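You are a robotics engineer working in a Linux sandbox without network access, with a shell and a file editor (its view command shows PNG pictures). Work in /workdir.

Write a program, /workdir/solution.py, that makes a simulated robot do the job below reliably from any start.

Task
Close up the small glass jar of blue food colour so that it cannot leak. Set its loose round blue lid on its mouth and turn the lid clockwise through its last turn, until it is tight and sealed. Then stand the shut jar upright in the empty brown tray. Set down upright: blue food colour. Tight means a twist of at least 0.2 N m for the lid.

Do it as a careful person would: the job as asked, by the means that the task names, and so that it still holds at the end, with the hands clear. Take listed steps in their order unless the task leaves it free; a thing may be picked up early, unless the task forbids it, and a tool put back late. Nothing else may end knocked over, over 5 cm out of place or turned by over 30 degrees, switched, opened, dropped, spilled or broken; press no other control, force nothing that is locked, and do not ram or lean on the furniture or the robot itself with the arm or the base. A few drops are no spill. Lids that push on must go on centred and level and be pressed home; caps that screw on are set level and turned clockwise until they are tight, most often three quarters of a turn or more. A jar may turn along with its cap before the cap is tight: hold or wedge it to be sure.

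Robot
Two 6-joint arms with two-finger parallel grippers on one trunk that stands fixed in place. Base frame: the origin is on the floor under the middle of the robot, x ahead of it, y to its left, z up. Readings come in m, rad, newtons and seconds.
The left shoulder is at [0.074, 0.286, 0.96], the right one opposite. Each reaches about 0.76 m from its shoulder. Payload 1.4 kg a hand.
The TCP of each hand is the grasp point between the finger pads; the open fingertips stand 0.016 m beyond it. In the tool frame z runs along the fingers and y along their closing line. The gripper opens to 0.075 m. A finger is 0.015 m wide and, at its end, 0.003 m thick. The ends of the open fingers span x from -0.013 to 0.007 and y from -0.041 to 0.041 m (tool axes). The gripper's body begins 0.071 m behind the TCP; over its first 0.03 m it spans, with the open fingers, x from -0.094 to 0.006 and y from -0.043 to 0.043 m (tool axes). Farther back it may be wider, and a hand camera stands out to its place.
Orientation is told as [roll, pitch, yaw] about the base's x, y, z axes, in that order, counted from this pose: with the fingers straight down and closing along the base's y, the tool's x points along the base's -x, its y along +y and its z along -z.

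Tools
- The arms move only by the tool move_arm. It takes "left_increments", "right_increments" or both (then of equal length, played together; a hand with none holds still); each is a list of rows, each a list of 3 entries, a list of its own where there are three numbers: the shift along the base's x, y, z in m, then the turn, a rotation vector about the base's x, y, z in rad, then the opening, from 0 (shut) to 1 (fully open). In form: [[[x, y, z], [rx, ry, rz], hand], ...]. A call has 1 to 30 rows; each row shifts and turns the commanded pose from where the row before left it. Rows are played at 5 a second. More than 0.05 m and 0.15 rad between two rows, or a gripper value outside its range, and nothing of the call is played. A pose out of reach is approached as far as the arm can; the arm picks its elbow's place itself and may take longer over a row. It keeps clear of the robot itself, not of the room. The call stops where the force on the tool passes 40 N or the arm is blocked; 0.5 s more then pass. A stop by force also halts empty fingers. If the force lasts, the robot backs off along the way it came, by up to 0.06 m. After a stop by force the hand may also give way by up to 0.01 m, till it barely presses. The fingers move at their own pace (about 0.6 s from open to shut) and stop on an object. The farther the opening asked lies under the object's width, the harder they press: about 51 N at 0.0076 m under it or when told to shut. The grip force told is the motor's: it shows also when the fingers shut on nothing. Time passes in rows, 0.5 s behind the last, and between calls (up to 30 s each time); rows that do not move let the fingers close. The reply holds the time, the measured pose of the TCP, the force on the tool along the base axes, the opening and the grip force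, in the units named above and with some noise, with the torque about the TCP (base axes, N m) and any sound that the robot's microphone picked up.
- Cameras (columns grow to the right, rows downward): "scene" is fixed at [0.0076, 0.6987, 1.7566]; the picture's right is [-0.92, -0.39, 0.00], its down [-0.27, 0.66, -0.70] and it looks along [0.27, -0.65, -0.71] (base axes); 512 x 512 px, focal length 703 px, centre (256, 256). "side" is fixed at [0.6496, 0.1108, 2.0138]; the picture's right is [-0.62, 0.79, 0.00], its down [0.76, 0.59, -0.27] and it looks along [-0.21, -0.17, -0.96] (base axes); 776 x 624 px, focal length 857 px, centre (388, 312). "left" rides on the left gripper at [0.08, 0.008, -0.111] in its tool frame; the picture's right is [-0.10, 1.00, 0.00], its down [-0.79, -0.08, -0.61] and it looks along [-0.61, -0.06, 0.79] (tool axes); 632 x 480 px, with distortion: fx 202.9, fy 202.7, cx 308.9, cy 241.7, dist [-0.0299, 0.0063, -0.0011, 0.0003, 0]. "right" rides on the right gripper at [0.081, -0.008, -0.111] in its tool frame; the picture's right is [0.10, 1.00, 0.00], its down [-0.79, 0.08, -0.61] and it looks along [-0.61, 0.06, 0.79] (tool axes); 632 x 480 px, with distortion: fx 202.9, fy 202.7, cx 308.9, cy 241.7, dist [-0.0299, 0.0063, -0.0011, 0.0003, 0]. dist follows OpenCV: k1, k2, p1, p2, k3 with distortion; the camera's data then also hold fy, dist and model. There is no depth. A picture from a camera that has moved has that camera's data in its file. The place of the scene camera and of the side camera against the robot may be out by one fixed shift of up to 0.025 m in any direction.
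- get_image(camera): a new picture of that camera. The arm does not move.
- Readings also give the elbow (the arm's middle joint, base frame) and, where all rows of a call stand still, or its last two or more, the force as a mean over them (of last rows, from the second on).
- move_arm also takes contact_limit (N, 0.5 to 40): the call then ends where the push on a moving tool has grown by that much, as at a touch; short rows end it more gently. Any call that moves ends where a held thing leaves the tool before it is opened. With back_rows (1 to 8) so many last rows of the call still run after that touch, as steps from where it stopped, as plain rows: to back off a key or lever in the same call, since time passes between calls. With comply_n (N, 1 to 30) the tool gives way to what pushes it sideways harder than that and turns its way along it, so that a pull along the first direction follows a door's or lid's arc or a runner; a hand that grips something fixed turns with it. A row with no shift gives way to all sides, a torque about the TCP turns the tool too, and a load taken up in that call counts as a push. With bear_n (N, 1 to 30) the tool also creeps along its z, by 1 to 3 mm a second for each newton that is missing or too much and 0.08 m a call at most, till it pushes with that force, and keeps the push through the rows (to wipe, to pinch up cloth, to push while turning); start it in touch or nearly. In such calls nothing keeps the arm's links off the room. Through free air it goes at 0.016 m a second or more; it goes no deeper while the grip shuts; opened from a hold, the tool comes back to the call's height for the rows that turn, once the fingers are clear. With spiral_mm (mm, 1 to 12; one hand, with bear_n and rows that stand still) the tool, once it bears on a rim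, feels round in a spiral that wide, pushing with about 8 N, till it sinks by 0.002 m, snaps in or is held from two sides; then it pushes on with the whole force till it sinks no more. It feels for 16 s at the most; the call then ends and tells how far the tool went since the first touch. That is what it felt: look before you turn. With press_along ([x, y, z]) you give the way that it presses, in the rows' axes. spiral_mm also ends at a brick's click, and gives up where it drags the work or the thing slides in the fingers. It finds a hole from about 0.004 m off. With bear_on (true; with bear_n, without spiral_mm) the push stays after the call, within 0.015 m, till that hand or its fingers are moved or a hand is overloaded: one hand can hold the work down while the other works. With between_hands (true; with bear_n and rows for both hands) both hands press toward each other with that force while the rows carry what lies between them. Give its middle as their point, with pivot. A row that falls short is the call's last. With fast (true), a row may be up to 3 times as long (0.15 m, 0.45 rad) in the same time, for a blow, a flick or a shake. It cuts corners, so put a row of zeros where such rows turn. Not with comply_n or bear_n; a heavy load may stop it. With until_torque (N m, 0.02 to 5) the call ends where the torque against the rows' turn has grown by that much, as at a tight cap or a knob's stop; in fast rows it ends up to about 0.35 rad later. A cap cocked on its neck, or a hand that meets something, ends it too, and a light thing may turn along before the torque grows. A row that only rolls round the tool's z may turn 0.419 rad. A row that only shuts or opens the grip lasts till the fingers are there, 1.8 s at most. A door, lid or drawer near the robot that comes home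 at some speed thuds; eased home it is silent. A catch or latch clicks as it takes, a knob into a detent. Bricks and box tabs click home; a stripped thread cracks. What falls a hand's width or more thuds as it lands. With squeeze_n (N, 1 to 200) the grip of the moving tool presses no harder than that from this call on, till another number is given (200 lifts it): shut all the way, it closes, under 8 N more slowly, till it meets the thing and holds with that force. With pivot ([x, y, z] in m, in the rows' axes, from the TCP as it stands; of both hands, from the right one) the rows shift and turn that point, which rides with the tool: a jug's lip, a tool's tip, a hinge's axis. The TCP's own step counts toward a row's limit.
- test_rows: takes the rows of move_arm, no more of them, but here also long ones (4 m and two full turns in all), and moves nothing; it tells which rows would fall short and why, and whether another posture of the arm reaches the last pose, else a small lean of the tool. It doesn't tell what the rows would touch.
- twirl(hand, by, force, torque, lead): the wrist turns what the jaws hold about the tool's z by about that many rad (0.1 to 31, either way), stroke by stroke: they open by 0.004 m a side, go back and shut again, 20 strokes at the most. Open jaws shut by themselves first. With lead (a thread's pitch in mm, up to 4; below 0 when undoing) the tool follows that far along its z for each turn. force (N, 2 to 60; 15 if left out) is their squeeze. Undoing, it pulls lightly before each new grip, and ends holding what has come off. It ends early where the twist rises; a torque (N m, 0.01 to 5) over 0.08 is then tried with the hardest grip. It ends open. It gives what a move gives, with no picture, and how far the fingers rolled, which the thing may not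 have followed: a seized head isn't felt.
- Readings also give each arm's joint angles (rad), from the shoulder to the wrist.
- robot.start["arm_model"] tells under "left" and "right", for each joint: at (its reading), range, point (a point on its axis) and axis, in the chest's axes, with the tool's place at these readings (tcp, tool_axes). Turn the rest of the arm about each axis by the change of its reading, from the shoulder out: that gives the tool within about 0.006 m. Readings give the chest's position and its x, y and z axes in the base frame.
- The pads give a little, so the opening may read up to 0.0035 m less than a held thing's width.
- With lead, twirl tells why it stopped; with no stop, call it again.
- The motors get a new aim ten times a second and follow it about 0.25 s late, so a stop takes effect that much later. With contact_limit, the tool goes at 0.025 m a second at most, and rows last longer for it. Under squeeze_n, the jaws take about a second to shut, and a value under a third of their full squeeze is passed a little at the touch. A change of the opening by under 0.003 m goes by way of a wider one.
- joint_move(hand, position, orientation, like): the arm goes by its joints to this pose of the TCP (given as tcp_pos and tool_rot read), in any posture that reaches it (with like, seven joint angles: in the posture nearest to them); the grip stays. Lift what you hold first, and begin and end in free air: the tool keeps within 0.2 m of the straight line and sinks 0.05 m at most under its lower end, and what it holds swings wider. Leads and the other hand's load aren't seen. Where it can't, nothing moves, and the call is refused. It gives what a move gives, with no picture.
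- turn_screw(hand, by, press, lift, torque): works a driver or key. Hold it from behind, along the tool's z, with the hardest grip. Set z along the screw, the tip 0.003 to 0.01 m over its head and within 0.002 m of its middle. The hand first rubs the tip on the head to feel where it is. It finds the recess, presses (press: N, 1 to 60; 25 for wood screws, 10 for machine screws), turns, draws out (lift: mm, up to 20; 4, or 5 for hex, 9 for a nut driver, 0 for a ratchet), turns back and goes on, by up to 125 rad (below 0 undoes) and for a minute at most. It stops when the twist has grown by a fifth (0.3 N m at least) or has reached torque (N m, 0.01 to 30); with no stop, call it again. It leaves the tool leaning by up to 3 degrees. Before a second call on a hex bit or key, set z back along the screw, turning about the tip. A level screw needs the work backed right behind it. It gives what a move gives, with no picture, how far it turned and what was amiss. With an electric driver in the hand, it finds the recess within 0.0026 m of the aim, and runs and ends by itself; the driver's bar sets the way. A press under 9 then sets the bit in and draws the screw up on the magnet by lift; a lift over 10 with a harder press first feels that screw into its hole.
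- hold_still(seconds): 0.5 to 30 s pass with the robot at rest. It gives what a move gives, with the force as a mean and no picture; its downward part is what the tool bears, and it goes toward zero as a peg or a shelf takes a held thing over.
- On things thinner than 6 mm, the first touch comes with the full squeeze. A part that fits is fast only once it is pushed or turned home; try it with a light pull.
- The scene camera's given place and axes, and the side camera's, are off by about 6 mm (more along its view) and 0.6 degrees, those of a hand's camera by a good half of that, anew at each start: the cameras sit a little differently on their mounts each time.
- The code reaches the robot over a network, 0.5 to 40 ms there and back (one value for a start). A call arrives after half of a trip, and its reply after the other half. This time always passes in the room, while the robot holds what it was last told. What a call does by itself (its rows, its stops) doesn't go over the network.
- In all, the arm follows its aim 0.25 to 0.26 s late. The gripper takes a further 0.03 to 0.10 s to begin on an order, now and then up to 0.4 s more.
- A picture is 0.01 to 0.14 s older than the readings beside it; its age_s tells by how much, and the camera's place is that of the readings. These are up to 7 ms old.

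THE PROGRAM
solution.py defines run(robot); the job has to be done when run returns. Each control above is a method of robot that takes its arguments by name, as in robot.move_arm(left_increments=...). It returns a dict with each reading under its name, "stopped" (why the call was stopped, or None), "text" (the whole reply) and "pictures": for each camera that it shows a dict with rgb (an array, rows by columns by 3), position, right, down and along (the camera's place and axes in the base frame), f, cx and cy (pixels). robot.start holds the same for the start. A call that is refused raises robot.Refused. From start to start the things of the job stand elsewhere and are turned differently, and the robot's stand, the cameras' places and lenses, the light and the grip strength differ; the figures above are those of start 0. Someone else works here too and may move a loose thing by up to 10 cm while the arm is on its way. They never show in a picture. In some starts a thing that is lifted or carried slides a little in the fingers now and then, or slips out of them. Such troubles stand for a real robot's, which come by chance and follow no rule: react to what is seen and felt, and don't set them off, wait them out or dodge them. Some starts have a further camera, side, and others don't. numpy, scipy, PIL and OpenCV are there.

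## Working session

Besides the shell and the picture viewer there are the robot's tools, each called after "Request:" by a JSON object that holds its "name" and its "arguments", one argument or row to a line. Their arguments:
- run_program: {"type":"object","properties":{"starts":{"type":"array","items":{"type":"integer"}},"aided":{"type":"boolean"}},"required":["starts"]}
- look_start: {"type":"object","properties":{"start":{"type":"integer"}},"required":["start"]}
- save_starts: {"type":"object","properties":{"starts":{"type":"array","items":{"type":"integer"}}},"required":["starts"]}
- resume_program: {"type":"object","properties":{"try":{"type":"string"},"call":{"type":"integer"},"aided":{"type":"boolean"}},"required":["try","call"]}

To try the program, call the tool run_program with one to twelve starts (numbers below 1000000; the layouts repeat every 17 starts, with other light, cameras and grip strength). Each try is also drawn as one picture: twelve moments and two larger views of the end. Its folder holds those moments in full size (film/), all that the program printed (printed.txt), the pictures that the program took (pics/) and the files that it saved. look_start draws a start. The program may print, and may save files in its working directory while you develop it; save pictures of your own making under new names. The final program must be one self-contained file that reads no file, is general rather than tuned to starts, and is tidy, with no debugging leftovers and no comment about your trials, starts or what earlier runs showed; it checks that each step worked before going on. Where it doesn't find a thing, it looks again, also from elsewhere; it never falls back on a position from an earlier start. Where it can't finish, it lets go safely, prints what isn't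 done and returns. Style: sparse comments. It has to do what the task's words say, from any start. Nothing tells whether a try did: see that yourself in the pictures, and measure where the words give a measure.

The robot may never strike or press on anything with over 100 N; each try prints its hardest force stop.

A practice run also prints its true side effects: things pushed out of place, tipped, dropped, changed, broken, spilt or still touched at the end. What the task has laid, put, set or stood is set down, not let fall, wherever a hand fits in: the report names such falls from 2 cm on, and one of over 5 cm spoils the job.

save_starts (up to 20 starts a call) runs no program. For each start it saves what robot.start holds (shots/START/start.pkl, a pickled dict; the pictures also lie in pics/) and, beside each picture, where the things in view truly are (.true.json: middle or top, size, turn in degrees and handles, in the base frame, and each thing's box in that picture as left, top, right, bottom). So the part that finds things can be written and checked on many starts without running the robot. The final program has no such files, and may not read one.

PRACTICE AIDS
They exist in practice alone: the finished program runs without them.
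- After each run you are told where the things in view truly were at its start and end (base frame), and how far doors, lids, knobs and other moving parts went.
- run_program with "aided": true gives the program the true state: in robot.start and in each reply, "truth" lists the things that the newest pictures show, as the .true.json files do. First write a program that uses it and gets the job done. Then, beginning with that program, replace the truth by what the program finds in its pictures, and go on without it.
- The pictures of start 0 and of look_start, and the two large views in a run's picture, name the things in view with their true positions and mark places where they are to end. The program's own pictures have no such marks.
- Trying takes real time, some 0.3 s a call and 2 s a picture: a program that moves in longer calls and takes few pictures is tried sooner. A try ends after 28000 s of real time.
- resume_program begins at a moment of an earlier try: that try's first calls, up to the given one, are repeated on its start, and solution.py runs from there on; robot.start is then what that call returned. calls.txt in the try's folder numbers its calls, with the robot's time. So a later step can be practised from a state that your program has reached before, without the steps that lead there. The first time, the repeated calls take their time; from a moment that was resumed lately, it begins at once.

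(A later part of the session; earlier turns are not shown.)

```bash
cd /workdir; cat src/c_shape.py src/d_see.py
```

```text
def hand_balls():
    """Balls (x, y, z, radius, finger side) that fill a shut hand, in tool axes."""
    balls = []
    for z in np.arange(0.013, -0.072, -0.0075):
        front = np.interp(z, [-0.066, -0.035, 0.0135], [-0.094, -0.042, -0.008])
        half = np.interp(z, [-0.058, -0.035, -0.0135, 0.013], [0.0135, 0.008, 0.004, 0.002])
        count = int((0.007 - front) / max(1.3 * half, 0.006)) + 1
        for x in np.linspace(front + 0.8 * half, 0.007 - 0.7 * half, count):
            balls += [[x, side * half, z, half, side] for side in (1, -1)]
    for x, y in itertools.product(np.linspace(-0.082, -0.004, 6), np.linspace(-0.037, 0.037, 6)):
        balls.append([x, y, -0.084, 0.012, 0])
    balls += [[-0.044, 0, z, 0.031, 0] for z in np.arange(-0.115, -0.2, -0.016)]
    balls += [[x, 0, -0.128, 0.008, 0] for x in np.arange(0, 0.075, 0.012)]
    return np.array(balls + [[-0.082, 0, -0.11, 0.017, 0], [0.085, 0, -0.117, 0.02, 0]])


BALLS = hand_balls()
PLATE_MIDDLE, PLATE_HALF = np.array([0.043, 0.0, 0.823]), np.array([0.123, 0.43, 0.033])
PLATE_BALLS = np.array([[x, y, 0.823] for x in np.linspace(-0.05, 0.135, 6) for y in np.linspace(-0.4, 0.4, 28)])


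def body(arm, place, axes, gap):
    """Centres and radii of balls that fill a hand and its forearm."""
    local = BALLS[:, :3] + np.outer(BALLS[:, 4], [0, gap / 2, 0])
    joints = arm.forward(arm.solve(place, axes))[2]
    forearm = np.linspace(joints[2], joints[3], 9)
    centres = np.vstack([place + local @ axes.T, forearm, joints[3:5]])
    return centres, np.r_[BALLS[:, 3], np.full(9, 0.037), 0.046, 0.04]


def box_distance(points, half):
    out = np.abs(points) - half
    return norm(np.maximum(out, 0), axis=-1) + np.minimum(out.max(-1), 0)


def can_distance(points, place, radius, height):
    flat = np.stack([norm(points[..., :2] - place[:2], axis=-1), points[..., 2] - TABLE - height / 2], -1)
    return box_distance(flat, [radius, height / 2])


CELL, CELLS = 0.002, 480
GRID = np.stack(np.meshgrid(0.05 + CELL * np.arange(CELLS), -0.5 + CELL * np.arange(CELLS), [TABLE],
                            indexing="ij"), -1)[:, :, 0]


def cell(points):
    return (np.asarray(points)[..., :2] - GRID[0, 0, :2]) / CELL


def sample(image, pixels, how=cv2.INTER_LINEAR):
    flat = pixels.reshape(-1, pixels.shape[-2], 2).astype(np.float32)
    return cv2.remap(image, flat, None, how).reshape(pixels.shape[:-1] + image.shape[2:])


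def blur(image, sigma):
    return cv2.GaussianBlur(np.asarray(image, np.float32), (0, 0), sigma)


def ramp(value, low, high):
    return np.clip((value - low) / (high - low), 0, 1).astype(np.float32)


def disc(radius):
    return cv2.getStructuringElement(cv2.MORPH_ELLIPSE, (2 * radius + 1,) * 2)


class View:
    """A picture, its camera and what its colours suggest."""

    def __init__(self, picture, hand=None):
        self.rgb = np.ascontiguousarray(picture["rgb"])
        self.place = np.array(picture["position"], float)
        self.axes = Rotation.from_matrix(np.array([picture[k] for k in ("right", "down", "along")]).T).as_matrix()
        self.focal = np.array([picture["f"], picture.get("fy", picture["f"])])
        self.centre = np.array([picture["cx"], picture["cy"]]) - 0.5
        self.dist = np.array(picture.get("dist", np.zeros(5)), float)
        self.hand, self.told = hand, (self.place, self.axes)
        if hand:
            self.told = hand.read()
            self.inside = (self.place - self.told[0]) @ self.told[1] + hand.mount, self.told[1].T @ self.axes
            place, axes = hand.pose
            self.place, self.axes = place + axes @ self.inside[0], axes @ self.inside[1]
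        self.open_depth = np.full(self.rgb.shape[:2], 9, np.float32)
        self.colour = blur(self.rgb, 0.6)
        red, green, blue = np.log(self.colour + 8).transpose(2, 0, 1)
        self.pattern = np.dstack([red - green, 0.5 * green])
        self.blue = ramp(blue - np.maximum(red + 0.2, green), 0.1, 0.3) * ramp(green - red, 0.0, 0.2)
        self.cloth = ramp(green - blue, 0.12, 0.3) * ramp(np.maximum(red, green), 3.8, 4.2)
        self.patches = np.dstack([self.cloth, 2 * self.cloth * ramp(red - green, -0.25, -0.05)])
        self.brown = ramp(red - green, 0.15, 0.35) * ramp(green - blue, 0.1, -0.02) * ramp(red, 5.2, 4.9)

    def remount(self, mount):
        self.inside = self.inside[0] + mount, self.inside[1]
        self.place = self.place + self.told[1] @ mount

    def project(self, points, place=None, axes=None):
        seen = (points - (self.place if place is None else place)) @ (self.axes if axes is None else axes)
        x, y = np.moveaxis(np.clip(seen[..., :2] / np.maximum(seen[..., 2:], 1e-5), -2.5, 2.5), -1, 0)
        k1, k2, p1, p2, k3 = self.dist
        r = x * x + y * y
        scale = 1 + r * (k1 + r * (k2 + r * k3))
        return np.stack([x * scale + 2 * p1 * x * y + p2 * (r + 2 * x * x),
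                         y * scale + 2 * p2 * x * y + p1 * (r + 2 * y * y)], -1) * self.focal + self.centre

    def rays(self, pixels):
        if not len(pixels):
            return np.zeros((0, 3))
        flat = cv2.undistortPoints(((pixels - self.centre) / self.focal)[:, None], np.eye(3), self.dist)[:, 0]
        return np.c_[flat, np.ones(len(flat))]

    def offsets(self, place, axes):
        """Shift and own-axes turn from the told pose (of the TCP, for a hand's camera) to this one."""
        if self.hand:
            axes = axes @ self.inside[1].T
            place = place - axes @ self.inside[0]
        return np.r_[place - self.told[0], rotvec(self.told[1].T @ axes)]

    def depth(self, points):
        return (points - self.place) @ self.axes[:, 2]

    def hide(self, centres, radii):
        """Mark what these balls cover."""
        depths, pixels = self.depth(centres), self.project(centres)
        cover = np.full_like(self.open_depth, 9)
        for k in np.argsort(-depths):
            if depths[k] > radii[k] + 0.015:
                size = self.focal[0] * radii[k] / depths[k] + 2 + 2 * (depths[k] > 0.3)
                cv2.circle(cover, tuple(int(v) for v in pixels[k].round()), int(size), float(depths[k]), -1)
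        self.open_depth = np.minimum(self.open_depth, cover)

    def shows(self, points, pixels):
        return sample(self.open_depth, pixels, cv2.INTER_NEAREST) > np.maximum(self.depth(points), 0.03)

    def ortho(self, image, height=0.0):
        """An image laid on a level plane, and how finely each cell is seen."""
        points = GRID + height * UP
        pixels = self.project(points)
        a, b = np.gradient(pixels, axis=(0, 1))
        detail = np.abs(a[..., 0] * b[..., 1] - a[..., 1] * b[..., 0]) * self.shows(points, pixels)
        detail *= self.place[2] > TABLE + height + 0.01
        return sample(image, pixels), np.where(detail > 0.12, np.minimum(detail, 2), 0).astype(np.float32)

    def coverage(self):
        cloth, detail = self.ortho(self.cloth)
        return np.sum(cloth * np.minimum(detail, 0.6))

    def texture(self):
        pattern, detail = self.ortho(self.pattern)
        seen = (detail > 0)[..., None]
        pattern = pattern * seen
        return (blur(pattern, 0.7) / (blur(seen, 0.7)[..., None] + 1e-4)
                - blur(pattern, 6) / (blur(seen, 6)[..., None] + 1e-4)) * seen, detail


def peak(scores):
    """Place of the highest score, finer than a cell; None on the border."""
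    i, j = np.unravel_index(scores.argmax(), scores.shape)
    if not (0 < i < scores.shape[0] - 1 and 0 < j < scores.shape[1] - 1):
        return None
    return np.array([i, j]) + [(a - c) / (2 * (a - 2 * b + c) - 1e-9)
                               for a, b, c in (scores[i - 1:i + 2, j], scores[i, j - 1:j + 2])]


class Cloth:
    """A map of the tablecloth, on which every camera finds its true pose."""

    def __init__(self, views):
        self.views = [max(views, key=lambda view: view.coverage() * (0.25 if view.hand else 1))]
        self.fuse()
        for view in views + views:
            if view not in self.views and self.search(view):
                self.views.append(view)
                self.fuse()
                if self.views[0].hand:
                    self.adjust()
        for _ in range(2):
            self.adjust()

    def fuse(self):
        total, weights, cover, seen = 0, 1e-6, 0, 1e-6
        for view in self.views:
            texture, detail = view.texture()
            patches = view.ortho(view.patches)[0]
            cloth = cv2.morphologyEx(patches[..., 0] * (detail > 0), cv2.MORPH_CLOSE, disc(5))
            weight = blur(cv2.erode(cloth, disc(4)), 2) * detail
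            total, weights = total + texture * weight[..., None], weights + weight
            cover, seen = cover + np.dstack([cloth, patches[..., 1]]) * detail[..., None], seen + detail
        self.texture = (total / weights[..., None]).astype(np.float32)
        self.patches, self.known = blur(cover / seen[..., None], 3), cv2.erode(seen, disc(6)) > 0.1
        self.bare = cover[..., 0] / seen
        inner = cv2.erode(((self.bare > 0.4) & (weights > 0.05)).astype(np.uint8), disc(10)) > 0
        if not inner.any():
            raise Trouble("the tablecloth is not in view")
        corners = inner * sum(cv2.cornerMinEigenVal(self.texture[..., k].copy(), 15) for k in (0, 1))
        self.marks = np.argwhere((corners == cv2.dilate(corners, disc(5))) & (corners > np.median(corners[inner])))

    def match(self, view, reach, half=12):
        """Points of the map and the pixels where the view shows them."""
        texture, detail = view.texture()
        found, points, wide = [], [], half + reach
        for number, (i, j) in enumerate(self.marks):
            patch = np.s_[i - half:i + half + 1, j - half:j + half + 1]
            if min(i, j) < wide or max(i, j) >= CELLS - wide or np.mean(detail[patch] > 0) < 0.93:
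                continue
            scores = cv2.matchTemplate(texture[i - wide:i + wide + 1, j - wide:j + wide + 1],
                                       self.texture[patch], cv2.TM_CCOEFF_NORMED)
            best = peak(scores) if scores.max() > 0.65 else None
            if best is not None:
                found.append(number)
                points.append(GRID[i, j] + CELL * np.r_[best - reach, 0])
        return np.array(found, int), view.project(np.reshape(points, (-1, 3)))

    def search(self, view):
        """Register a view whose direction may be several degrees out."""
        place, axes = view.place, view.axes
        near = self.known & (cv2.dilate(view.ortho(view.cloth)[1], disc(15)) > 0.2)
        points, wanted = GRID[::6, ::6][near[::6, ::6]], self.patches[::6, ::6][near[::6, ::6]]
        if len(points) < 50:
            return False
        image = np.dstack([view.patches, view.open_depth > 8])
        pivot = view.told[0]

        def agreement(turn):
            found = sample(image, view.project(points, pivot + rot(turn) @ (place - pivot), rot(turn) @ axes)[None])[0]
            a, b = found[found[:, 2] > 0.9, :2], wanted[found[:, 2] > 0.9]
            if len(a) < 30:
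                return 0
            a, b = a - a.mean(axis=0), b - b.mean(axis=0)
            return np.sum(a * b) / (norm(a) * norm(b) + 10) - 2 * turn @ turn

        turn = np.zeros(3)
        for step, count in ((2.5, 3), (0.8, 2)) if view.hand else ((0.8, 3),):
            turn = max(turn + rad(step) * np.array(list(itertools.product(range(-count, count + 1), repeat=3))),
                       key=agreement)
        view.place, view.axes = pivot + rot(turn) @ (place - pivot), rot(turn) @ axes
        if self.register(view, (14, 6, 4), tolerance=3):
            return True
        view.place, view.axes = place, axes
        return False

    def register(self, view, reaches, slack=(0.03, 0.1), tolerance=1.5):
        """Move the view's camera to where the cloth says that it is."""
        place, axes = view.place, view.axes
        x = np.zeros(6)

        def errors(x):
            pixels = view.project(points, place + x[:3], rot(x[3:]) @ axes)
            return (pixels - seen).ravel()

        for reach in reaches:
            found, seen = self.match(view, reach)
            points = GRID[tuple(self.marks[found].T)]
            if len(found) < 6:
                break
            for scale in (8, 3, 1) if reach > 10 else (2, 0.7):
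                x = least_squares(lambda x: np.r_[np.arcsinh(errors(x) / scale) * scale, x / np.repeat(slack, 3)], x,
                                  loss="cauchy", f_scale=scale, x_scale=0.01, xtol=1e-4).x
            view.place, view.axes = place + x[:3], rot(x[3:]) @ axes
        else:
            good = norm(errors(x).reshape(-1, 2), axis=1) < tolerance
            view.quality = (len(good), good.sum(), np.median(np.abs(errors(x))))
            if good.sum() >= max(6, 0.5 * len(good)) and norm(points[good].std(axis=0)) > 0.04:
                return True
        view.place, view.axes = place, axes
        return False

    def adjust(self):
        """Fit all cameras and the map together, held by what the robot reads."""
        matches = [self.match(view, 4) for view in self.views]
        rays = [view.rays(pixels) for view, (_, pixels) in zip(self.views, matches)]
        hands = sorted({view.hand.name for view in self.views if view.hand})

        def errors(x):
            poses, out = [], []
            sums = np.zeros((len(self.marks), 4)) + [0, 0, 0, 1e-9]
            for view, step, ray, (found, _) in zip(self.views, x.reshape(-1, 6), rays, matches):
                place, axes = view.place + step[:3], rot(step[3:]) @ view.axes
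                along = ray @ axes.T
                hits = place + along * ((TABLE - place[2]) / along[:, 2:])
                weight = view.focal[0] ** 2 * (place[2] - TABLE) / norm(hits - place, axis=1) ** 3
                sums[found] += np.c_[hits, np.ones(len(hits))] * weight[:, None]
                poses.append((place, axes))
            for view, pose, (found, pixels) in zip(self.views, poses, matches):
                miss = (view.project(sums[found, :3] / sums[found, 3:], *pose) - pixels).ravel()
                out.append(np.tanh(miss / 0.8))
            offsets = np.array([view.offsets(*pose) for view, pose in zip(self.views, poses)])
            owners = np.array([view.hand.name if view.hand else "" for view in self.views])
            out.append(offsets[owners == ""] / np.repeat([0.015, 0.008], 3))
            for name in hands:
                mean = offsets[owners == name].mean(axis=0)
                out += [mean / np.repeat([0.004, 0.05], 3), (offsets[owners == name] - mean) / np.repeat([0.002, 0.007], 3)]
            return np.concatenate([part.ravel() for part in out])

        x = least_squares(errors, np.zeros(6 * len(self.views)), x_scale=0.01, max_nfev=8).x
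        for view, step in zip(self.views, x.reshape(-1, 6)):
            view.place, view.axes = view.place + step[:3], rot(step[3:]) @ view.axes
        self.fuse()


def edges(image, pixels, normals, reach, signed=False):
    """The strongest edge across each outline pixel, and its strength."""
    steps = np.arange(-reach - 0.5, reach + 0.6, 0.25)
    profile = sample(image, pixels[:, None] + steps[:, None] * normals[:, None])
    slope = profile[:, 4:] - profile[:, :-4]
    slope = slope if signed else norm(slope, axis=-1)
    best = (slope * (1 - 0.3 * (steps[2:-2] / reach) ** 2)).argmax(axis=1)
    return pixels + normals * steps[2:-2][best, None], slope.max(axis=1)


def across(view, points, tangents):
    """Pixels of points on an outline, and the outline's normals there."""
    pixels = view.project(points)
    along = view.project(points + 1e-4 * tangents) - pixels
    return pixels, along[:, ::-1] * [1, -1] / (norm(along, axis=1, keepdims=True) + 1e-12)


def find_mount(hand, views):
    """How far the hand's camera sits from its told place, from the outline of the open fingers."""
    corners = np.array([[-40.3, 0, -35], [-7.3, 0, 13.5], [5, 0.1, 15.1], [7, 2, 13.5], [7, 7, -13.5], [7, 16.1, -35]])
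    corners = corners / 1000 + [0, hand.gap / 2, 0]
    points = np.vstack([np.linspace(a, b, 2 * n + 1)[1::2] for a, b, n in zip(corners, corners[1:], (14, 3, 2, 8, 10))])
    tangents = np.repeat(np.diff(corners, axis=0), (14, 3, 2, 8, 10), axis=0)
    points, tangents = np.vstack([points, points * [1, -1, 1]]), np.vstack([tangents, tangents * [-1, 1, -1]])
    image = blur(np.mean([view.rgb for view in views], axis=0).max(axis=2), 0.6)
    camera = copy.copy(views[0])
    camera.place, camera.axes = camera.inside
    mount = np.zeros(3)
    for reach in (12, 6, 3, 2):
        pixels, normals = across(camera, points - mount, tangents)
        found = edges(image, pixels, normals, reach, signed=True)[0]
        mount = least_squares(lambda x: np.sum((camera.project(points - x) - found) * normals, axis=1), mount,
                              loss="cauchy", x_scale=0.001).x
    return mount if norm(mount) < 0.018 else np.zeros(3)
```

```bash
cd /workdir; cat src/e_find.py
```

```text
Trace = namedtuple("Trace", "foot axis fit")


def outline(view, foot, radius, height, axis=UP):
    """Points and tangents on the outline of a can, as the view sees it."""
    toward = view.place - foot
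    level_with = toward @ axis
    toward = toward - level_with * axis
    limit = np.arccos(min(radius / norm(toward), 1))
    toward /= norm(toward)
    side = np.cross(axis, toward)
    points, tangents = [], []
    for sign in (1, -1):
        for rise in np.linspace(0.1, 0.9, 4 + int(height / 0.005)) * height:
            points.append(foot + radius * (np.cos(limit) * toward + sign * np.sin(limit) * side) + rise * axis)
            tangents.append(sign * axis)
    for rise, near, sign in ((0, level_with > 0, 1), (height, level_with < height, -1)):
        for angle in np.linspace(-0.9, 0.9, 14) * (limit if near else np.pi - limit) + (0 if near else np.pi):
            points.append(foot + radius * (np.cos(angle) * toward + np.sin(angle) * side) + rise * axis)
            tangents.append((sign if near else -sign) * (np.cos(angle) * side - np.sin(angle) * toward))
    return np.array(points), np.array(tangents)


def trace(views, shape, foot, slack, axis=UP, reaches=(5, 2.5, 1.5)):
    """Move a shape's outline onto the edges in the views; slack is the leeway in x, y, z and lean."""
    x, slack = np.zeros(5), np.r_[slack, slack[-1]] + 1e-6

    def errors(x):
        turn = rot([x[3], x[4], 0])
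        return np.concatenate([weight * np.sum((view.project(foot + x[:3] + points @ turn.T) - found) * normals, axis=1)
                               for view, points, found, normals, weight in seen])

    for reach in reaches:
        seen, turn = [], rot([x[3], x[4], 0])
        for view in views:
            points, tangents = shape(view, foot + x[:3], turn @ axis)
            pixels, normals = across(view, points, tangents)
            found, strength = edges(view.colour, pixels, normals, reach)
            shown = view.shows(points, pixels)
            seen.append((view, (points - foot - x[:3])[shown] @ turn, found[shown], normals[shown],
                         ramp(strength, 2, 10)[shown]))
        weights = np.concatenate([part[-1] for part in seen])
        if len(weights) < 12:
            return Trace(foot, axis, 0.0)
        x = least_squares(lambda x: np.r_[np.tanh(errors(x) / (0.5 * reach)) * 0.5 * reach, x / slack], x,
                          x_scale=np.minimum(slack, [0.001, 0.001, 0.001, 0.05, 0.05]), xtol=1e-3).x
    fit = np.mean((np.abs(errors(x)) < 0.8) & (weights > 0.5))
    return Trace(foot + x[:3], rot([x[3], x[4], 0]) @ axis, fit)


def jar_outline(view, foot, axis):
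    points, tangents = outline(view, foot + 0.002 * axis, JAR_R, LIQUID_H - 0.002, axis)
    return points[:-14], tangents[:-14]


def lid_outline(view, foot, axis):
    return outline(view, foot, LID_R, LID_H, axis)


def vote(views, tests, radius):
    """For each cell: how well discs above it have the given looks, summed over the views that see them."""
    kernel = disc(int(radius / CELL)).astype(np.float32)
    kernel /= kernel.sum()
    total, weight = 0, 0
    for view in views:
        score, known = 1, 1
        for look, height in tests:
            image, detail = view.ortho(look(view), height)
            share = cv2.filter2D((detail > 0).astype(np.float32), -1, kernel)
            score = np.minimum(score, cv2.filter2D(image * (detail > 0), -1, kernel) / (share + 1e-3))
            known = np.minimum(known, ramp(share, 0.4, 0.9))
        total, weight = total + score * known, weight + known
    return total, weight


def jar_votes(views):
    return vote(views, [(lambda view: view.blue, LIQUID_H), (lambda view: 1 - view.cloth, 0.008),
                        (lambda view: 1 - view.cloth, 0.03)], 0.017)


def lid_votes(views):
    return vote(views, [(lambda view: view.blue, height) for height in (0.003, LID_H)], 0.018)


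def behind_jar(views, jar):
    """The views, with what the jar covers marked as hidden."""
    views = [copy.copy(view) for view in views]
    for view in views:
        centres = jar + np.outer(np.linspace(0.008, 0.06, 7), UP)
        toward = (view.place - centres) / norm(view.place - centres, axis=1, keepdims=True)
        view.hide(centres + JAR_R * toward, np.full(7, JAR_R - 0.002))
    return views


def best_cell(scores):
    return GRID[np.unravel_index(scores.argmax(), scores.shape)].copy(), scores.max()


def find_tray(views, allowed):
    """Middle and axes of the brown tray with nothing in it."""
    total, weight = 0, 0.02
    for view in views:
        brown, detail = view.ortho(view.brown, TRAY_RIM - 0.003)
        detail = np.minimum(detail, 0.5)
        total, weight = total + (2 * brown - 1) * detail, weight + detail
    evidence = (total / weight).astype(np.float32)
    offsets = np.stack(np.meshgrid(*[CELL * np.arange(-100, 101)] * 2, indexing="ij"), -1)

    def best(turns):
        found = []
        for turn in turns:
            gap = box_distance(offsets @ about(2, turn)[:2, :2], TRAY_HALF - 0.015) - 0.015
            inside, around = gap < 0, (gap > 0) & (gap < 0.02)
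            kernel = inside / inside.sum() - 0.5 * around / around.sum()
            scores = cv2.filter2D(evidence, -1, kernel.astype(np.float32), borderType=cv2.BORDER_CONSTANT)
            found.append((*best_cell(scores * allowed), turn))
        return max(found, key=lambda item: item[1])

    middle, score, turn = best(best(rad(np.arange(0, 180, 6)))[2] + rad(np.arange(-4, 5)))
    return middle, score, turn


def find_edge(views):
    """The table's near edge: its inward normal and its distance from the origin."""
    total, weight = 0, 1e-3
    for view in views:
        cloth, detail = view.ortho(np.maximum(view.cloth, view.brown))
        total, weight = total + cloth * detail, weight + detail
    known = weight > 0.1
    points, values = GRID[known][:, :2], (total / weight)[known] - 0.5

    def best(turns, width):
        found = []
        for turn in turns:
            bins = (points @ level(turn)[:2] / CELL + CELLS + 0.5).astype(int)
            step = np.convolve(np.bincount(bins, values), np.repeat([1, -1], width), "same")
            step -= 0.2 * np.cumsum(np.bincount(bins, values > 0))
            found.append((step.max(), turn, (step.argmax() - CELLS - 0.5) * CELL))
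        return max(found)

    _, turn, distance = best(best(rad(np.arange(-80, 81, 1.5)), 10)[1] + rad(np.arange(-2, 2.1, 0.25)), 4)
    above = [view for view in views if view.place @ level(turn) > distance]
    return find_edge(above) if 0 < len(above) < len(views) else (level(turn), distance)
```

```bash
cd /workdir; cat src/f_plan.py
```

```text
Can = namedtuple("Can", "foot radius height")
Move = namedtuple("Move", "margin take give goal lift")
Capping = namedtuple("Capping", "margin hold turn")
STROKE = rad(64)


class Grasp(namedtuple("Grasp", "hand heading tilt height")):
    """The pads meet an upright thing's axis at this height above its foot."""

    def pose(self, foot, away=0.0):
        """The hand's pose on the thing, or drawn away from it."""
        axes = aimed(self.heading, self.tilt)
        way = -level(self.heading) + 0.15 * UP if self.tilt > rad(72) else 0.25 * UP - axes[:, 2]
        return foot + self.height * UP - axes @ PAD + away * way, axes


def jar_at(foot):
    return Can(foot, JAR_R, JAR_H + 0.012)


def lid_at(foot):
    return Can(foot, LID_R, LID_H)


LID_GRIPS = [(rad(tilt), 0.0145) for tilt in (30, 36, 24, 42, 16)]
JAR_GRIPS = [(rad(tilt), height) for tilt, height in ((48, 0.05), (40, 0.05), (56, 0.052), (62, 0.057), (67, 0.062),
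                                                     (30, 0.052))]


class Planner:
    """Chooses grasps and places. A margin of 1 is ample; below 0 something touches or is out of reach."""

    def __init__(self, hands, edge, bare):
        self.hands, self.edge, self.bare = hands, edge, bare
        self.tray = None
        self.cappings = {}

    def to_tray(self, points):
        middle, turn = self.tray
        return (points - middle) @ about(2, turn)

    def off_tray(self, points):
        return box_distance(self.to_tray(points), np.r_[TRAY_HALF, TRAY_RIM])

    def inland(self, points):
        return points @ self.edge[0] - self.edge[1]

    def other_body(self, hand):
        other = next(other for other in self.hands if other is not hand)
        return body(other.arm, *other.pose, other.gap)

    def margin(self, hand, pose, gap, cans, other=None):
        room = hand.arm.room(hand.joints(*pose)) / 0.16
        if room < 0:
            return room
        centres, radii = body(hand.arm, *pose, gap)
        tips = 0.02 * (radii < 0.0045)
        table = box_distance(np.c_[self.inland(centres) - 1, centres[:, 2] - TABLE + 1], 1) + tips
        gaps = [table, box_distance(centres - PLATE_MIDDLE, PLATE_HALF) - 0.005]
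        gaps += [can_distance(centres, *can) for can in cans]
        if self.tray is not None:
            gaps.append(self.off_tray(centres))
        if other is not None:
            gaps.append(0.6 * ((cdist(centres, other[0]) - other[1]).min(axis=1) - radii) + radii)
        return min(room, (np.min(gaps, axis=0) - radii).min() / 0.016)

    def best_grasp(self, hand, grip, foot, cans, aways=(0, 0.035, 0.07), prefer=None):
        """The best heading for a tilt and height."""
        best, other = (-1, None), self.other_body(hand)
        bearing = hand.arm.bearing(foot)
        for offset in rad([0, 12, -12, 24, -24, 36, -36, 48, -48, 60, -60, 72, -72]):
            grasp = Grasp(hand, bearing + offset, *grip)
            margin = 1.2 - 0.25 * abs(offset)
            for away in aways:
                if margin > best[0]:
                    margin = min(margin, self.margin(hand, grasp.pose(foot, away), OPEN, cans, other) - 0.1 * abs(offset))
            if margin > best[0]:
                best = margin, grasp
        return best

    def carry(self, take, give, start, goal, lift):
        """Grasps and foot places along a level carry."""
        count = int(max(norm(goal - start) / 0.015, abs(give.heading - take.heading) / 0.08)) + 3
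        for t in np.linspace(0, 1, count):
            yield (take._replace(heading=take.heading + t * (give.heading - take.heading)),
                   at(start + t * (goal - start), lift))

    def carry_margin(self, take, give, thing, goal, lift, cans):
        margin, other = 9, self.other_body(take.hand)
        for grasp, foot in self.carry(take, give, thing.foot, goal, lift):
            gaps = [box_distance(foot + thing.height / 2 * UP - PLATE_MIDDLE, PLATE_HALF + [0, 0, 0.1]) - thing.radius]
            gaps += [max(norm((foot - can.foot)[:2]) - can.radius - thing.radius, foot[2] - can.foot[2] - can.height)
                     for can in cans]
            gaps.append(max(self.off_tray(at(foot, 0)) - thing.radius, foot[2] - TABLE - TRAY_RIM))
            margin = min(margin, min(gaps) / 0.012, self.margin(take.hand, grasp.pose(foot), 2 * thing.radius, cans, other))
        return margin

    def move(self, thing, grips, goals, cans, lifts=(0.012, 0.03), worth=lambda goal: 1):
        """The best way to bring a thing to one of the goals, which come in order of preference."""
        takes = [self.best_grasp(hand, grip, thing.foot, cans) for grip in grips for hand in self.hands]
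        takes = sorted((item for item in takes if item[0] > 0), key=lambda item: -min(item[0], 0.9))
        best = Move(0, None, None, None, None)
        for rank, goal in enumerate(goals if takes else []):
            limit = min(takes[0][0], 0.9) - 0.01 * rank
            if limit > best.margin:
                limit = min(limit, worth(goal) - 0.01 * rank)
            for margin, take in takes:
                if min(margin, limit) <= best.margin + 0.03:
                    break
                given, give = self.best_grasp(take.hand, take[2:], goal, cans)
                for lift in lifts:
                    total = min(margin, given, limit) - 4 * (lift - lifts[0])
                    if total > best.margin:
                        total = min(total, self.carry_margin(take, give, thing, goal, lift, cans))
                    if total > best.margin:
                        best = Move(total, take, give, goal, lift)
        return best

    def seating(self, jar, lid):
        """The best way to bring the lid over the jar's mouth."""
        best = Move(0, None, None, None, None)
        mouth = jar + JAR_H * UP
        for rank, (grip, hand) in enumerate(itertools.product(LID_GRIPS, self.hands)):
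            given, give = self.best_grasp(hand, grip, mouth, [], (0, 0.06))
            if min(given, 1 - 0.03 * rank) > best.margin:
                taken, take = self.best_grasp(hand, grip, lid, [jar_at(jar)])
                margin = min(given, taken, 1 - 0.03 * rank)
                if margin > best.margin:
                    best = Move(margin, take, give, mouth, JAR_H + 0.02)
        return best

    def capping(self, jar):
        """A low, flat hold on the jar, and the middle of the other hand's strokes on the lid."""
        best = Capping(0, None, None)
        lid = jar + (JAR_H - 0.012) * UP
        for holder, turner in (self.hands, self.hands[::-1]):
            holds = [Grasp(holder, holder.arm.bearing(jar) + rad(offset), rad(tilt), 0.027)
                     for tilt in (84, 79, 74) for offset in range(-48, 49, 12)]
            holds = [(min(self.margin(holder, hold.pose(jar, away), OPEN, []) for away in (0, 0.05)), hold) for hold in holds]
            for held, hold in sorted(holds, key=lambda item: -min(item[0], 1))[:4]:
                if min(held, 1) <= best.margin:
                    break
                other = body(holder.arm, *hold.pose(jar), 2 * JAR_R)
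                for tilt, offset in itertools.product((36, 44, 28, 52, 60), (0, -10, 10, -20, 20)):
                    turn = Grasp(turner, turner.arm.bearing(jar) + rad(offset), rad(tilt), 0.012)
                    margin = min(held, 1)
                    for part in (0.5, -0.5, 0):
                        if margin > best.margin:
                            pose = turn._replace(heading=turn.heading + part * STROKE).pose(lid)
                            margin = min(margin, self.margin(turner, pose, 0.056, [], other))
                    if margin > best.margin:
                        best = Capping(margin, hold, turn)
        return best

    def route(self, hand, pose, cans):
        """A clear path to the pose: straight by the joints, or raised at either end."""
        def raised(place, axes, rise):
            for back in np.arange(0, 0.2, 0.02):
                lifted = place + rise * UP - back * level(hand.arm.bearing(place)), axes
                if hand.arm.room(hand.joints(*lifted)) > 0.08:
                    break
            return [lifted] if rise else []

        other, best = self.other_body(hand), (-9, None)
        ends = min(self.margin(hand, end, hand.gap, cans, other) for end in (hand.pose, pose))
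        for first, last in sorted(itertools.product((0, 0.05, 0.1, 0.17), repeat=2), key=sum):
            path = hand.route(raised(*hand.pose, first) + raised(*pose, last) + [pose])
            margin = min(self.margin(hand, hand.pose_at(q), hand.gap, cans, other) for q in path)
            if margin > best[0] + 0.05:
                best = margin, path
            if margin > min(1.3, ends - 0.1):
                break
        if best[0] < min(0, ends - 0.1):
            raise Trouble(f"the {hand.name} arm has no clear way")
        return best[1]

    def lookout(self, hand, target, heading, cans):
        """A high pose from which the hand's camera sees the target."""
        other = self.other_body(hand)
        for back, offset in itertools.product(np.arange(0.02, 0.3, 0.02), (1, 0.5, 0)):
            way = hand.arm.bearing(target) + offset * wrap(heading - hand.arm.bearing(target))
            for tilt in (rad(25), rad(35), rad(12)):
                pose = at(target - back * level(way), 0.165), aimed(way, tilt)
                if self.margin(hand, pose, OPEN, cans, other) > 0.9:
                    return pose
        raise Trouble(f"the {hand.name} hand has no place to look from")

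    def side_view(self, hand, mouth, heading, cans):
        """A pose from which the hand's camera sees the jar's mouth across the other hand's heading."""
        other, best = self.other_body(hand), (-9, None)
        for offset, back, tilt in itertools.product(range(-48, 49, 12), (0.07, 0.1, 0.14, 0.19, 0.25), (28, 40, 15)):
            way = hand.arm.bearing(mouth) + rad(offset)
            worth = abs(np.sin(way - heading)) - 3 * back - 0.002 * (abs(offset) + abs(tilt - 28))
            pose = mouth - back * level(way) + 0.035 * UP, aimed(way, rad(tilt))
            if worth > best[0] and self.margin(hand, pose, OPEN, cans, other) > 1:
                best = worth, pose
        return best[1]

    def is_free(self, place, radius, cans):
        i, j = cell(place).round().astype(int)
        size = int(radius / CELL) + 2
        return (size <= min(i, j) and max(i, j) < CELLS - size and self.inland(place) > radius + 0.03
                and self.bare[i - size:i + size, j - size:j + size].mean() > 0.8 and self.off_tray(place) > radius + 0.02
                and all(norm((place - can.foot)[:2]) > can.radius + radius + 0.03 for can in cans))

    def places(self, depths, radius, cans, near):
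        """Free places at these distances from the edge, the nearest first."""
        normal, distance = self.edge
        places = [at(normal * (distance + depth) + np.cross(normal, UP) * along, 0)
                  for depth in depths for along in np.arange(-0.8, 0.8, 0.025)]
        places = [place for place in places if self.is_free(place, radius, cans)
                  and all(norm((place - hand.arm.base)[:2]) < 0.78 for hand in self.hands)]
        return sorted(places, key=lambda place: norm(place - near))

    def in_tray(self):
        """Places well inside the tray, the middle first."""
        middle, turn = self.tray
        inside = np.array([[x, y, TRAY_FLOOR] for x in np.linspace(-0.05, 0.05, 5) for y in np.linspace(-0.09, 0.09, 7)])
        return list(middle + inside[np.argsort(norm(inside[:, :2] / TRAY_HALF, axis=1))] @ about(2, turn).T)
```

```bash
cd /workdir; cat src/g_job.py; cat dev/r2.py; cat dev/spy.py; cat dev/mk.sh dev/p.sh
```

```text
class Job:
    def __init__(self, robot):
        self.robot = robot
        reading = dict(robot.start)
        self.hands = [Hand(robot, "right", reading), Hand(robot, "left", reading)]
        self.fixed = {}
        self.cloth = self.planner = None
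        self.jar = self.lid = None
        self.stage = "loose"

    def other(self, hand):
        return self.hands[hand is self.hands[0]]

    def cans(self):
        cans = [] if self.jar is None else [jar_at(self.jar)]
        return cans + ([] if self.lid is None else [lid_at(self.lid)])

    # Seeing

    def masked(self, view):
        for hand in self.hands:
            view.hide(*body(hand.arm, *hand.pose, hand.gap))
        view.hide(PLATE_BALLS, np.full(len(PLATE_BALLS), 0.037))
        return view

    def picture(self, camera):
        return self.robot.get_image(camera=camera)["pictures"][camera]

    def look(self, hand, register=True):
        """A picture from the hand, which also corrects where the hand is thought to be."""
        hand.refresh()
        view = self.masked(View(self.picture(hand.name), hand))
        if register and (self.cloth.register(view, (8, 4), (0.0015, 0.006)) or self.cloth.search(view)):
            self.adopt(view)
        return view

    @staticmethod
    def adopt(view):
        offsets = view.offsets(view.place, view.axes)
        view.hand.shift, view.hand.twist = offsets[:3], rot(offsets[3:])

    def overview(self):
        views = []
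        for camera, pose in self.fixed.items():
            view = View(self.picture(camera))
            if pose:
                view.place, view.axes = pose
            self.masked(view)
            if pose or self.cloth.search(view):
                self.fixed[camera] = view.place, view.axes
                views.append(view)
        return views

    def park_pose(self, hand):
        side = np.sign(hand.arm.base[1])
        return np.array([0.33, 0.33 * side, 1.0]), aimed(rad(-35 * side), rad(8))

    def survey(self):
        """Map the cloth and calibrate all cameras on it."""
        start = self.robot.start["pictures"]
        fixed = {name: [self.masked(View(start[name]))] for name in start if name not in ("left", "right")}
        shots = {hand: [self.masked(View(start[hand.name], hand))] for hand in self.hands}
        for hand in self.hands:
            hand.follow(hand.route([self.park_pose(hand)]))
        for name in fixed:
            fixed[name].append(self.masked(View(self.picture(name))))
        for hand in self.hands:
            side = np.sign(hand.arm.base[1])
            shots[hand].append(self.look(hand, register=False))
            for x, y, z, heading, tilt in ((0.43, 0.15, 1.0, -28, 18), (0.52, 0.025, 0.97, -47, 31)):
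                hand.follow(hand.route([(np.array([x, y * side, z]), aimed(rad(heading * side), rad(tilt)))]))
                shots[hand].append(self.look(hand, register=False))
            hand.follow(hand.route([self.park_pose(hand)]))
            hand.mount = find_mount(hand, shots[hand])
            for view in shots[hand]:
                view.remount(hand.mount)
        fixed = {name: max(views[::-1], key=View.coverage) for name, views in fixed.items()}
        self.cloth = Cloth(list(fixed.values()) + [view for views in shots.values() for view in views[1:]])
        self.fixed = {name: (view.place, view.axes) if view in self.cloth.views else None for name, view in fixed.items()}
        for view in self.cloth.views:
            if view.hand:
                self.adopt(view)
        self.planner = Planner(self.hands, find_edge(self.cloth.views), self.cloth.bare)
        return self.cloth.views

    def identify(self, views):
        """Find the things anew in these views. Says whether all were found."""
        allowed = (self.planner.inland(GRID) > 0) & np.any([norm((GRID - hand.arm.base)[..., :2], axis=-1) < 0.85
                                                            for hand in self.hands], axis=0)

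        def find(votes, views, shape):
            guess, score = best_cell(votes[0] / (votes[1] + 0.6) * allowed)
            found = trace(views, shape, guess, [0.01, 0.01, 0, 0])
            return found.foot if score > 0.35 and found.fit > 0.55 else None

        self.jar = find(jar_votes(views), views, jar_outline)
        middle, score, turn = find_tray(views, allowed)
        self.planner.tray = (middle, turn) if score > 0.55 else None
        self.lid = None
        if self.jar is None:
            return False
        if self.stage == "loose":
            views = behind_jar(views, self.jar)
            allowed &= norm(GRID - self.jar, axis=-1) > JAR_R + LID_R - 0.005
            self.lid = find(lid_votes(views), views, lid_outline)
        return self.planner.tray is not None and (self.lid is not None or self.stage != "loose")

    # Moving

    def travel(self, hand, pose, cans=None):
        hand.follow(self.planner.route(hand, pose, self.cans() if cans is None else cans))

    def park(self, hand):
        if norm(hand.pose[0] - self.park_pose(hand)[0]) > 0.03:
            self.travel(hand, self.park_pose(hand))

    def confirm(self, views, name):
        """Check that the jar or the lid is where it was, and refine its place."""
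        foot = getattr(self, name)
        if name == "lid":
            views = behind_jar(views, self.jar)
        total, weight = (jar_votes if name == "jar" else lid_votes)(views)
        i, j = cell(foot).round().astype(int)
        near = np.s_[max(i - 3, 0):i + 4, max(j - 3, 0):j + 4]
        if weight[i, j] < 0.5:
            return
        found = trace(views, jar_outline if name == "jar" else lid_outline, foot, [0.002, 0.002, 0, 0])
        if (total[near] / (weight[near] + 0.01)).max() < 0.4 or found.fit < 0.45:
            raise Trouble(f"the {name} is not where it was")
        setattr(self, name, found.foot)

    def check(self, hand, wide=True):
        views = [self.look(hand)] + (self.overview() if wide else [])
        self.confirm(views, "jar")
        if self.lid is not None:
            self.confirm(views, "lid")

    def take(self, grasp, name, squeeze):
        hand = grasp.hand
        width = 2 * (JAR_R if name == "jar" else LID_R)
        self.park(self.other(hand))
        hand.grip(OPEN)
        self.travel(hand, self.planner.lookout(hand, getattr(self, name), grasp.heading, self.cans()))
        self.check(hand)
        self.travel(hand, grasp.pose(getattr(self, name), 0.06))
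        self.check(hand, wide=False)
        pose = grasp.pose(getattr(self, name))
        hand.line(*grasp.pose(getattr(self, name), 0.012), speed=0.08)
        hand.line(*pose, speed=0.03)
        hand.settle(*pose)
        hand.relax()
        if abs(hand.grip(0, squeeze) - width + 0.0015) > 0.004:
            raise Trouble(f"the {hand.name} hand missed the {name}")

    def release(self, grasp, foot):
        hand = grasp.hand
        hand.relax()
        hand.grip(hand.gap + 0.008, 15)
        hand.grip(OPEN)
        hand.line(*grasp.pose(foot, 0.07), speed=0.08)

    def shift_thing(self, move, name):
        """Carry the jar or the lid low over the table to its goal."""
        hand = move.take.hand
        self.take(move.take, name, 30)
        start = getattr(self, name)
        hand.line(*move.take.pose(at(start, move.lift)), speed=0.04)
        hand.follow([hand.joints(*grasp.pose(foot))
                     for grasp, foot in self.planner.carry(move.take, move.give, start, move.goal, move.lift)])
        hand.line(*move.give.pose(move.goal + 0.004 * UP), speed=0.04)
        hand.line(*move.give.pose(move.goal - 0.001 * UP), speed=0.015, push=-1.5 * UP)
        setattr(self, name, move.goal)
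        self.release(move.give, move.goal)

    def sight_lid(self, hand, views, held):
        """The held lid and the jar's mouth, measured in the same pictures."""
        place, axes = hand.pose
        lid = trace(views, lid_outline, place + axes @ held[0], [0.004, 0.004, 0.004, 0.1], axes @ held[1])
        jar = trace(views, jar_outline, self.jar, [0.003, 0.003, 0, 0])
        return lid, jar

    def seat(self, move):
        """Set the lid on the jar's mouth so that it slips over the neck."""
        hand, watcher = move.take.hand, self.other(move.take.hand)
        self.take(move.take, "lid", 40)
        place, axes = hand.pose
        held = (self.lid - place) @ axes, UP @ axes
        hand.line(*move.take.pose(self.lid, 0.04), speed=0.08)
        self.lid = None
        self.travel(hand, move.give.pose(self.jar + (JAR_H + 0.04) * UP), [Can(self.jar, JAR_R + 0.015, JAR_H + 0.022)])
        self.check(hand)
        self.travel(watcher, self.planner.side_view(watcher, self.jar + JAR_H * UP, move.give.heading, self.cans()))
        axes = aimed(move.give.heading, move.give.tilt)
        for attempt in range(8):
            goal = self.jar + JAR_H * UP - axes @ held[0]
            hand.line(goal + 0.008 * UP, axes, speed=0.04)
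            hand.settle(goal + 0.007 * UP, axes, 0.002, 4)
            hand.relax()
            views = [self.look(hand), self.look(watcher)]
            lid, jar = self.sight_lid(hand, views, held)
            self.jar = jar.foot
            place, now = hand.pose
            held = (lid.foot - place) @ now, lid.axis @ now
            mouth = self.jar + JAR_H * UP
            self.note('hover', lid=lid, jar=jar, views=views)
            turn = hand.aim(mouth - now @ held[0])
            q = hand.q + hand.sag
            q[1] += turn + 0.7 * hand.PLAY[1]
            for _ in range(7):
                hand.send([q])
                place, now = hand.pose
                depth = place + now @ held[0] - mouth
                self.note('probe', depth=depth * 1e3)
                q[1] += rad(0.35)
                if depth[2] < -0.009:
                    break
            if depth[2] < -0.004:
                views = [self.look(hand), self.look(watcher)]
                lid, jar = self.sight_lid(hand, views, held)
                self.note('in', lid=lid, jar=jar, views=views)
                self.release(move.give, mouth - 0.01 * UP)
                self.stage = "seated"
                return
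        raise Trouble("the lid does not slip over the neck")

    def note(self, *args, **more):
        pass


def run(robot):
    j=Job(Spy(robot)); V=j.survey(); ok=j.identify(V); P=j.planner
    m=P.seating(j.jar,j.lid); j.note('plan',m=m)
    j.seat(m); j.park(m.take.hand); j.park(j.other(m.take.hand))
    m=P.move(jar_at(j.jar),JAR_GRIPS,P.places((0.06,0.08),JAR_R,[],j.jar),[],worth=lambda g:P.capping(g).margin); j.note('move',m=m)
    j.shift_thing(m,'jar'); j.note('moved',jar=j.jar)
    c=P.capping(j.jar); j.note('cap',c=c)
    j.take(c.hold,'jar',60); j.note('held',jar=j.jar,gap=c.hold.hand.gap*1e3)
    h=c.turn.hand; g=c.turn._replace(heading=c.turn.heading+STROKE/2); H=c.hold.hand
    foot=j.jar+0.088*UP
    j.travel(h,g.pose(foot,0.05)); v=j.look(h); t=trace([v],lid_outline,foot,[.003,.003,.002,.05]); j.note('lid',t=t,views=[v]); foot=t.foot
    for k in range(6):
        h.line(*g.pose(foot),speed=0.05); h.settle(*g.pose(foot)); h.relax(); j.note('at')
        h.grip(0,50); j.note('grip',gap=h.gap*1e3)
        F=-UP*(8 if k<2 else 4)
        h.follow([h.joints(*g.pose(foot))]*2,F)
        for a in np.arange(8,65,8):
            h.follow([h.joints(*g._replace(heading=g.heading-rad(a-b)).pose(foot)) for b in(4,0)],F)
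            r=h.reading; lag=np.degrees(heading_of(h.pose[1])-g.heading)+a; T=r[h.name+'_ft_torque'][2]
            j.note('a%d'%a,lag=lag,T=T,Th=r[H.name+'_ft_torque'][2],F=np.array(r[h.name+'_ft_force']),hy=np.degrees(heading_of(H.pose[1])))
            if lag>14: break
        e=heading_of(h.pose[1]); h.relax(); h.grip(0.056)
        if lag>14: break
        h.follow([h.joints(*g._replace(heading=x).pose(foot)) for x in np.linspace(e,g.heading,10)])
    j.note('end')
import pickle,time,traceback
np.set_printoptions(suppress=True,precision=1,linewidth=200)
class Spy:
    def __init__(s,r): s.r=r; s.start=r.start; s.Refused=r.Refused; s.T={}; s.t=0; s.see(r.start); s.last=r.start
    def see(s,x):
        for t in x.get('truth',[]): s.T[{'blue food colour jar':'jar','spare tray':'tray'}.get(t['name'],t['name'])]=t
        s.t=x.get('time_s',s.t)
    def __getattr__(s,n):
        def f(**k):
            x=getattr(s.r,n)(**k); s.see(x)
            for line in x['text'].split('\n'):
                if any(w in line.lower() for w in('sound','heard','thud','click','crack')): print('   SOUND',line[:150])
            return x
        return f
    def tell(s):
        return ' '.join('%s %s y%d t%d'%(n[0].upper(),(np.array(s.T[n]['centre'])*1e3).round().astype(int),s.T[n]['yaw'],s.T[n]['tilt']) for n in('jar','lid') if n in s.T)
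def fmt(v):
    if isinstance(v,Trace): return '%s ax%s f%.2f'%(v.foot*1e3,np.degrees(v.axis[:2]),v.fit)
    if isinstance(v,Grasp): return '%s%+.0f/%.0f'%(v.hand.name[0],np.degrees(v.heading),np.degrees(v.tilt))
    if isinstance(v,(Move,Capping)): return '('+' '.join(fmt(x) for x in v)+')'
    if isinstance(v,float): return '%.2f'%v
    if isinstance(v,np.ndarray) and np.abs(v).max()<1 and np.abs(v).max()>0.7: return str((v*1e3).round())
    return str(v)
LOG=[]
def slim(v):
    w=copy.copy(v); w.hand=v.hand and v.hand.name
    for k in('colour','pattern','blue','cloth','brown','patches'): delattr(w,k)
    w.open_depth=w.open_depth.astype('f2'); return w
def note(self,tag,views=None,**k):
    print('%.0f'%self.robot.t,tag,*['%s=%s'%(a,fmt(b)) for a,b in k.items()],'|',self.robot.tell(),flush=True)
    if views: LOG.append((tag,[slim(v) for v in views],{a:tuple(b) if isinstance(b,Trace) else None for a,b in k.items()},dict(self.robot.T))); pickle.dump([(t,[vars(v) for v in V],k,T) for t,V,k,T in LOG],open('log.pkl','wb'))
Job.note=note
cd /workdir; cat src/[a-y]_*.py > dev/lib.py
if [ -n "$1" ]; then cat dev/lib.py dev/spy.py $1 > solution.py; fi
cat /workdir/runs/$1*/printed.txt | cut -c1-${2:-190}
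```

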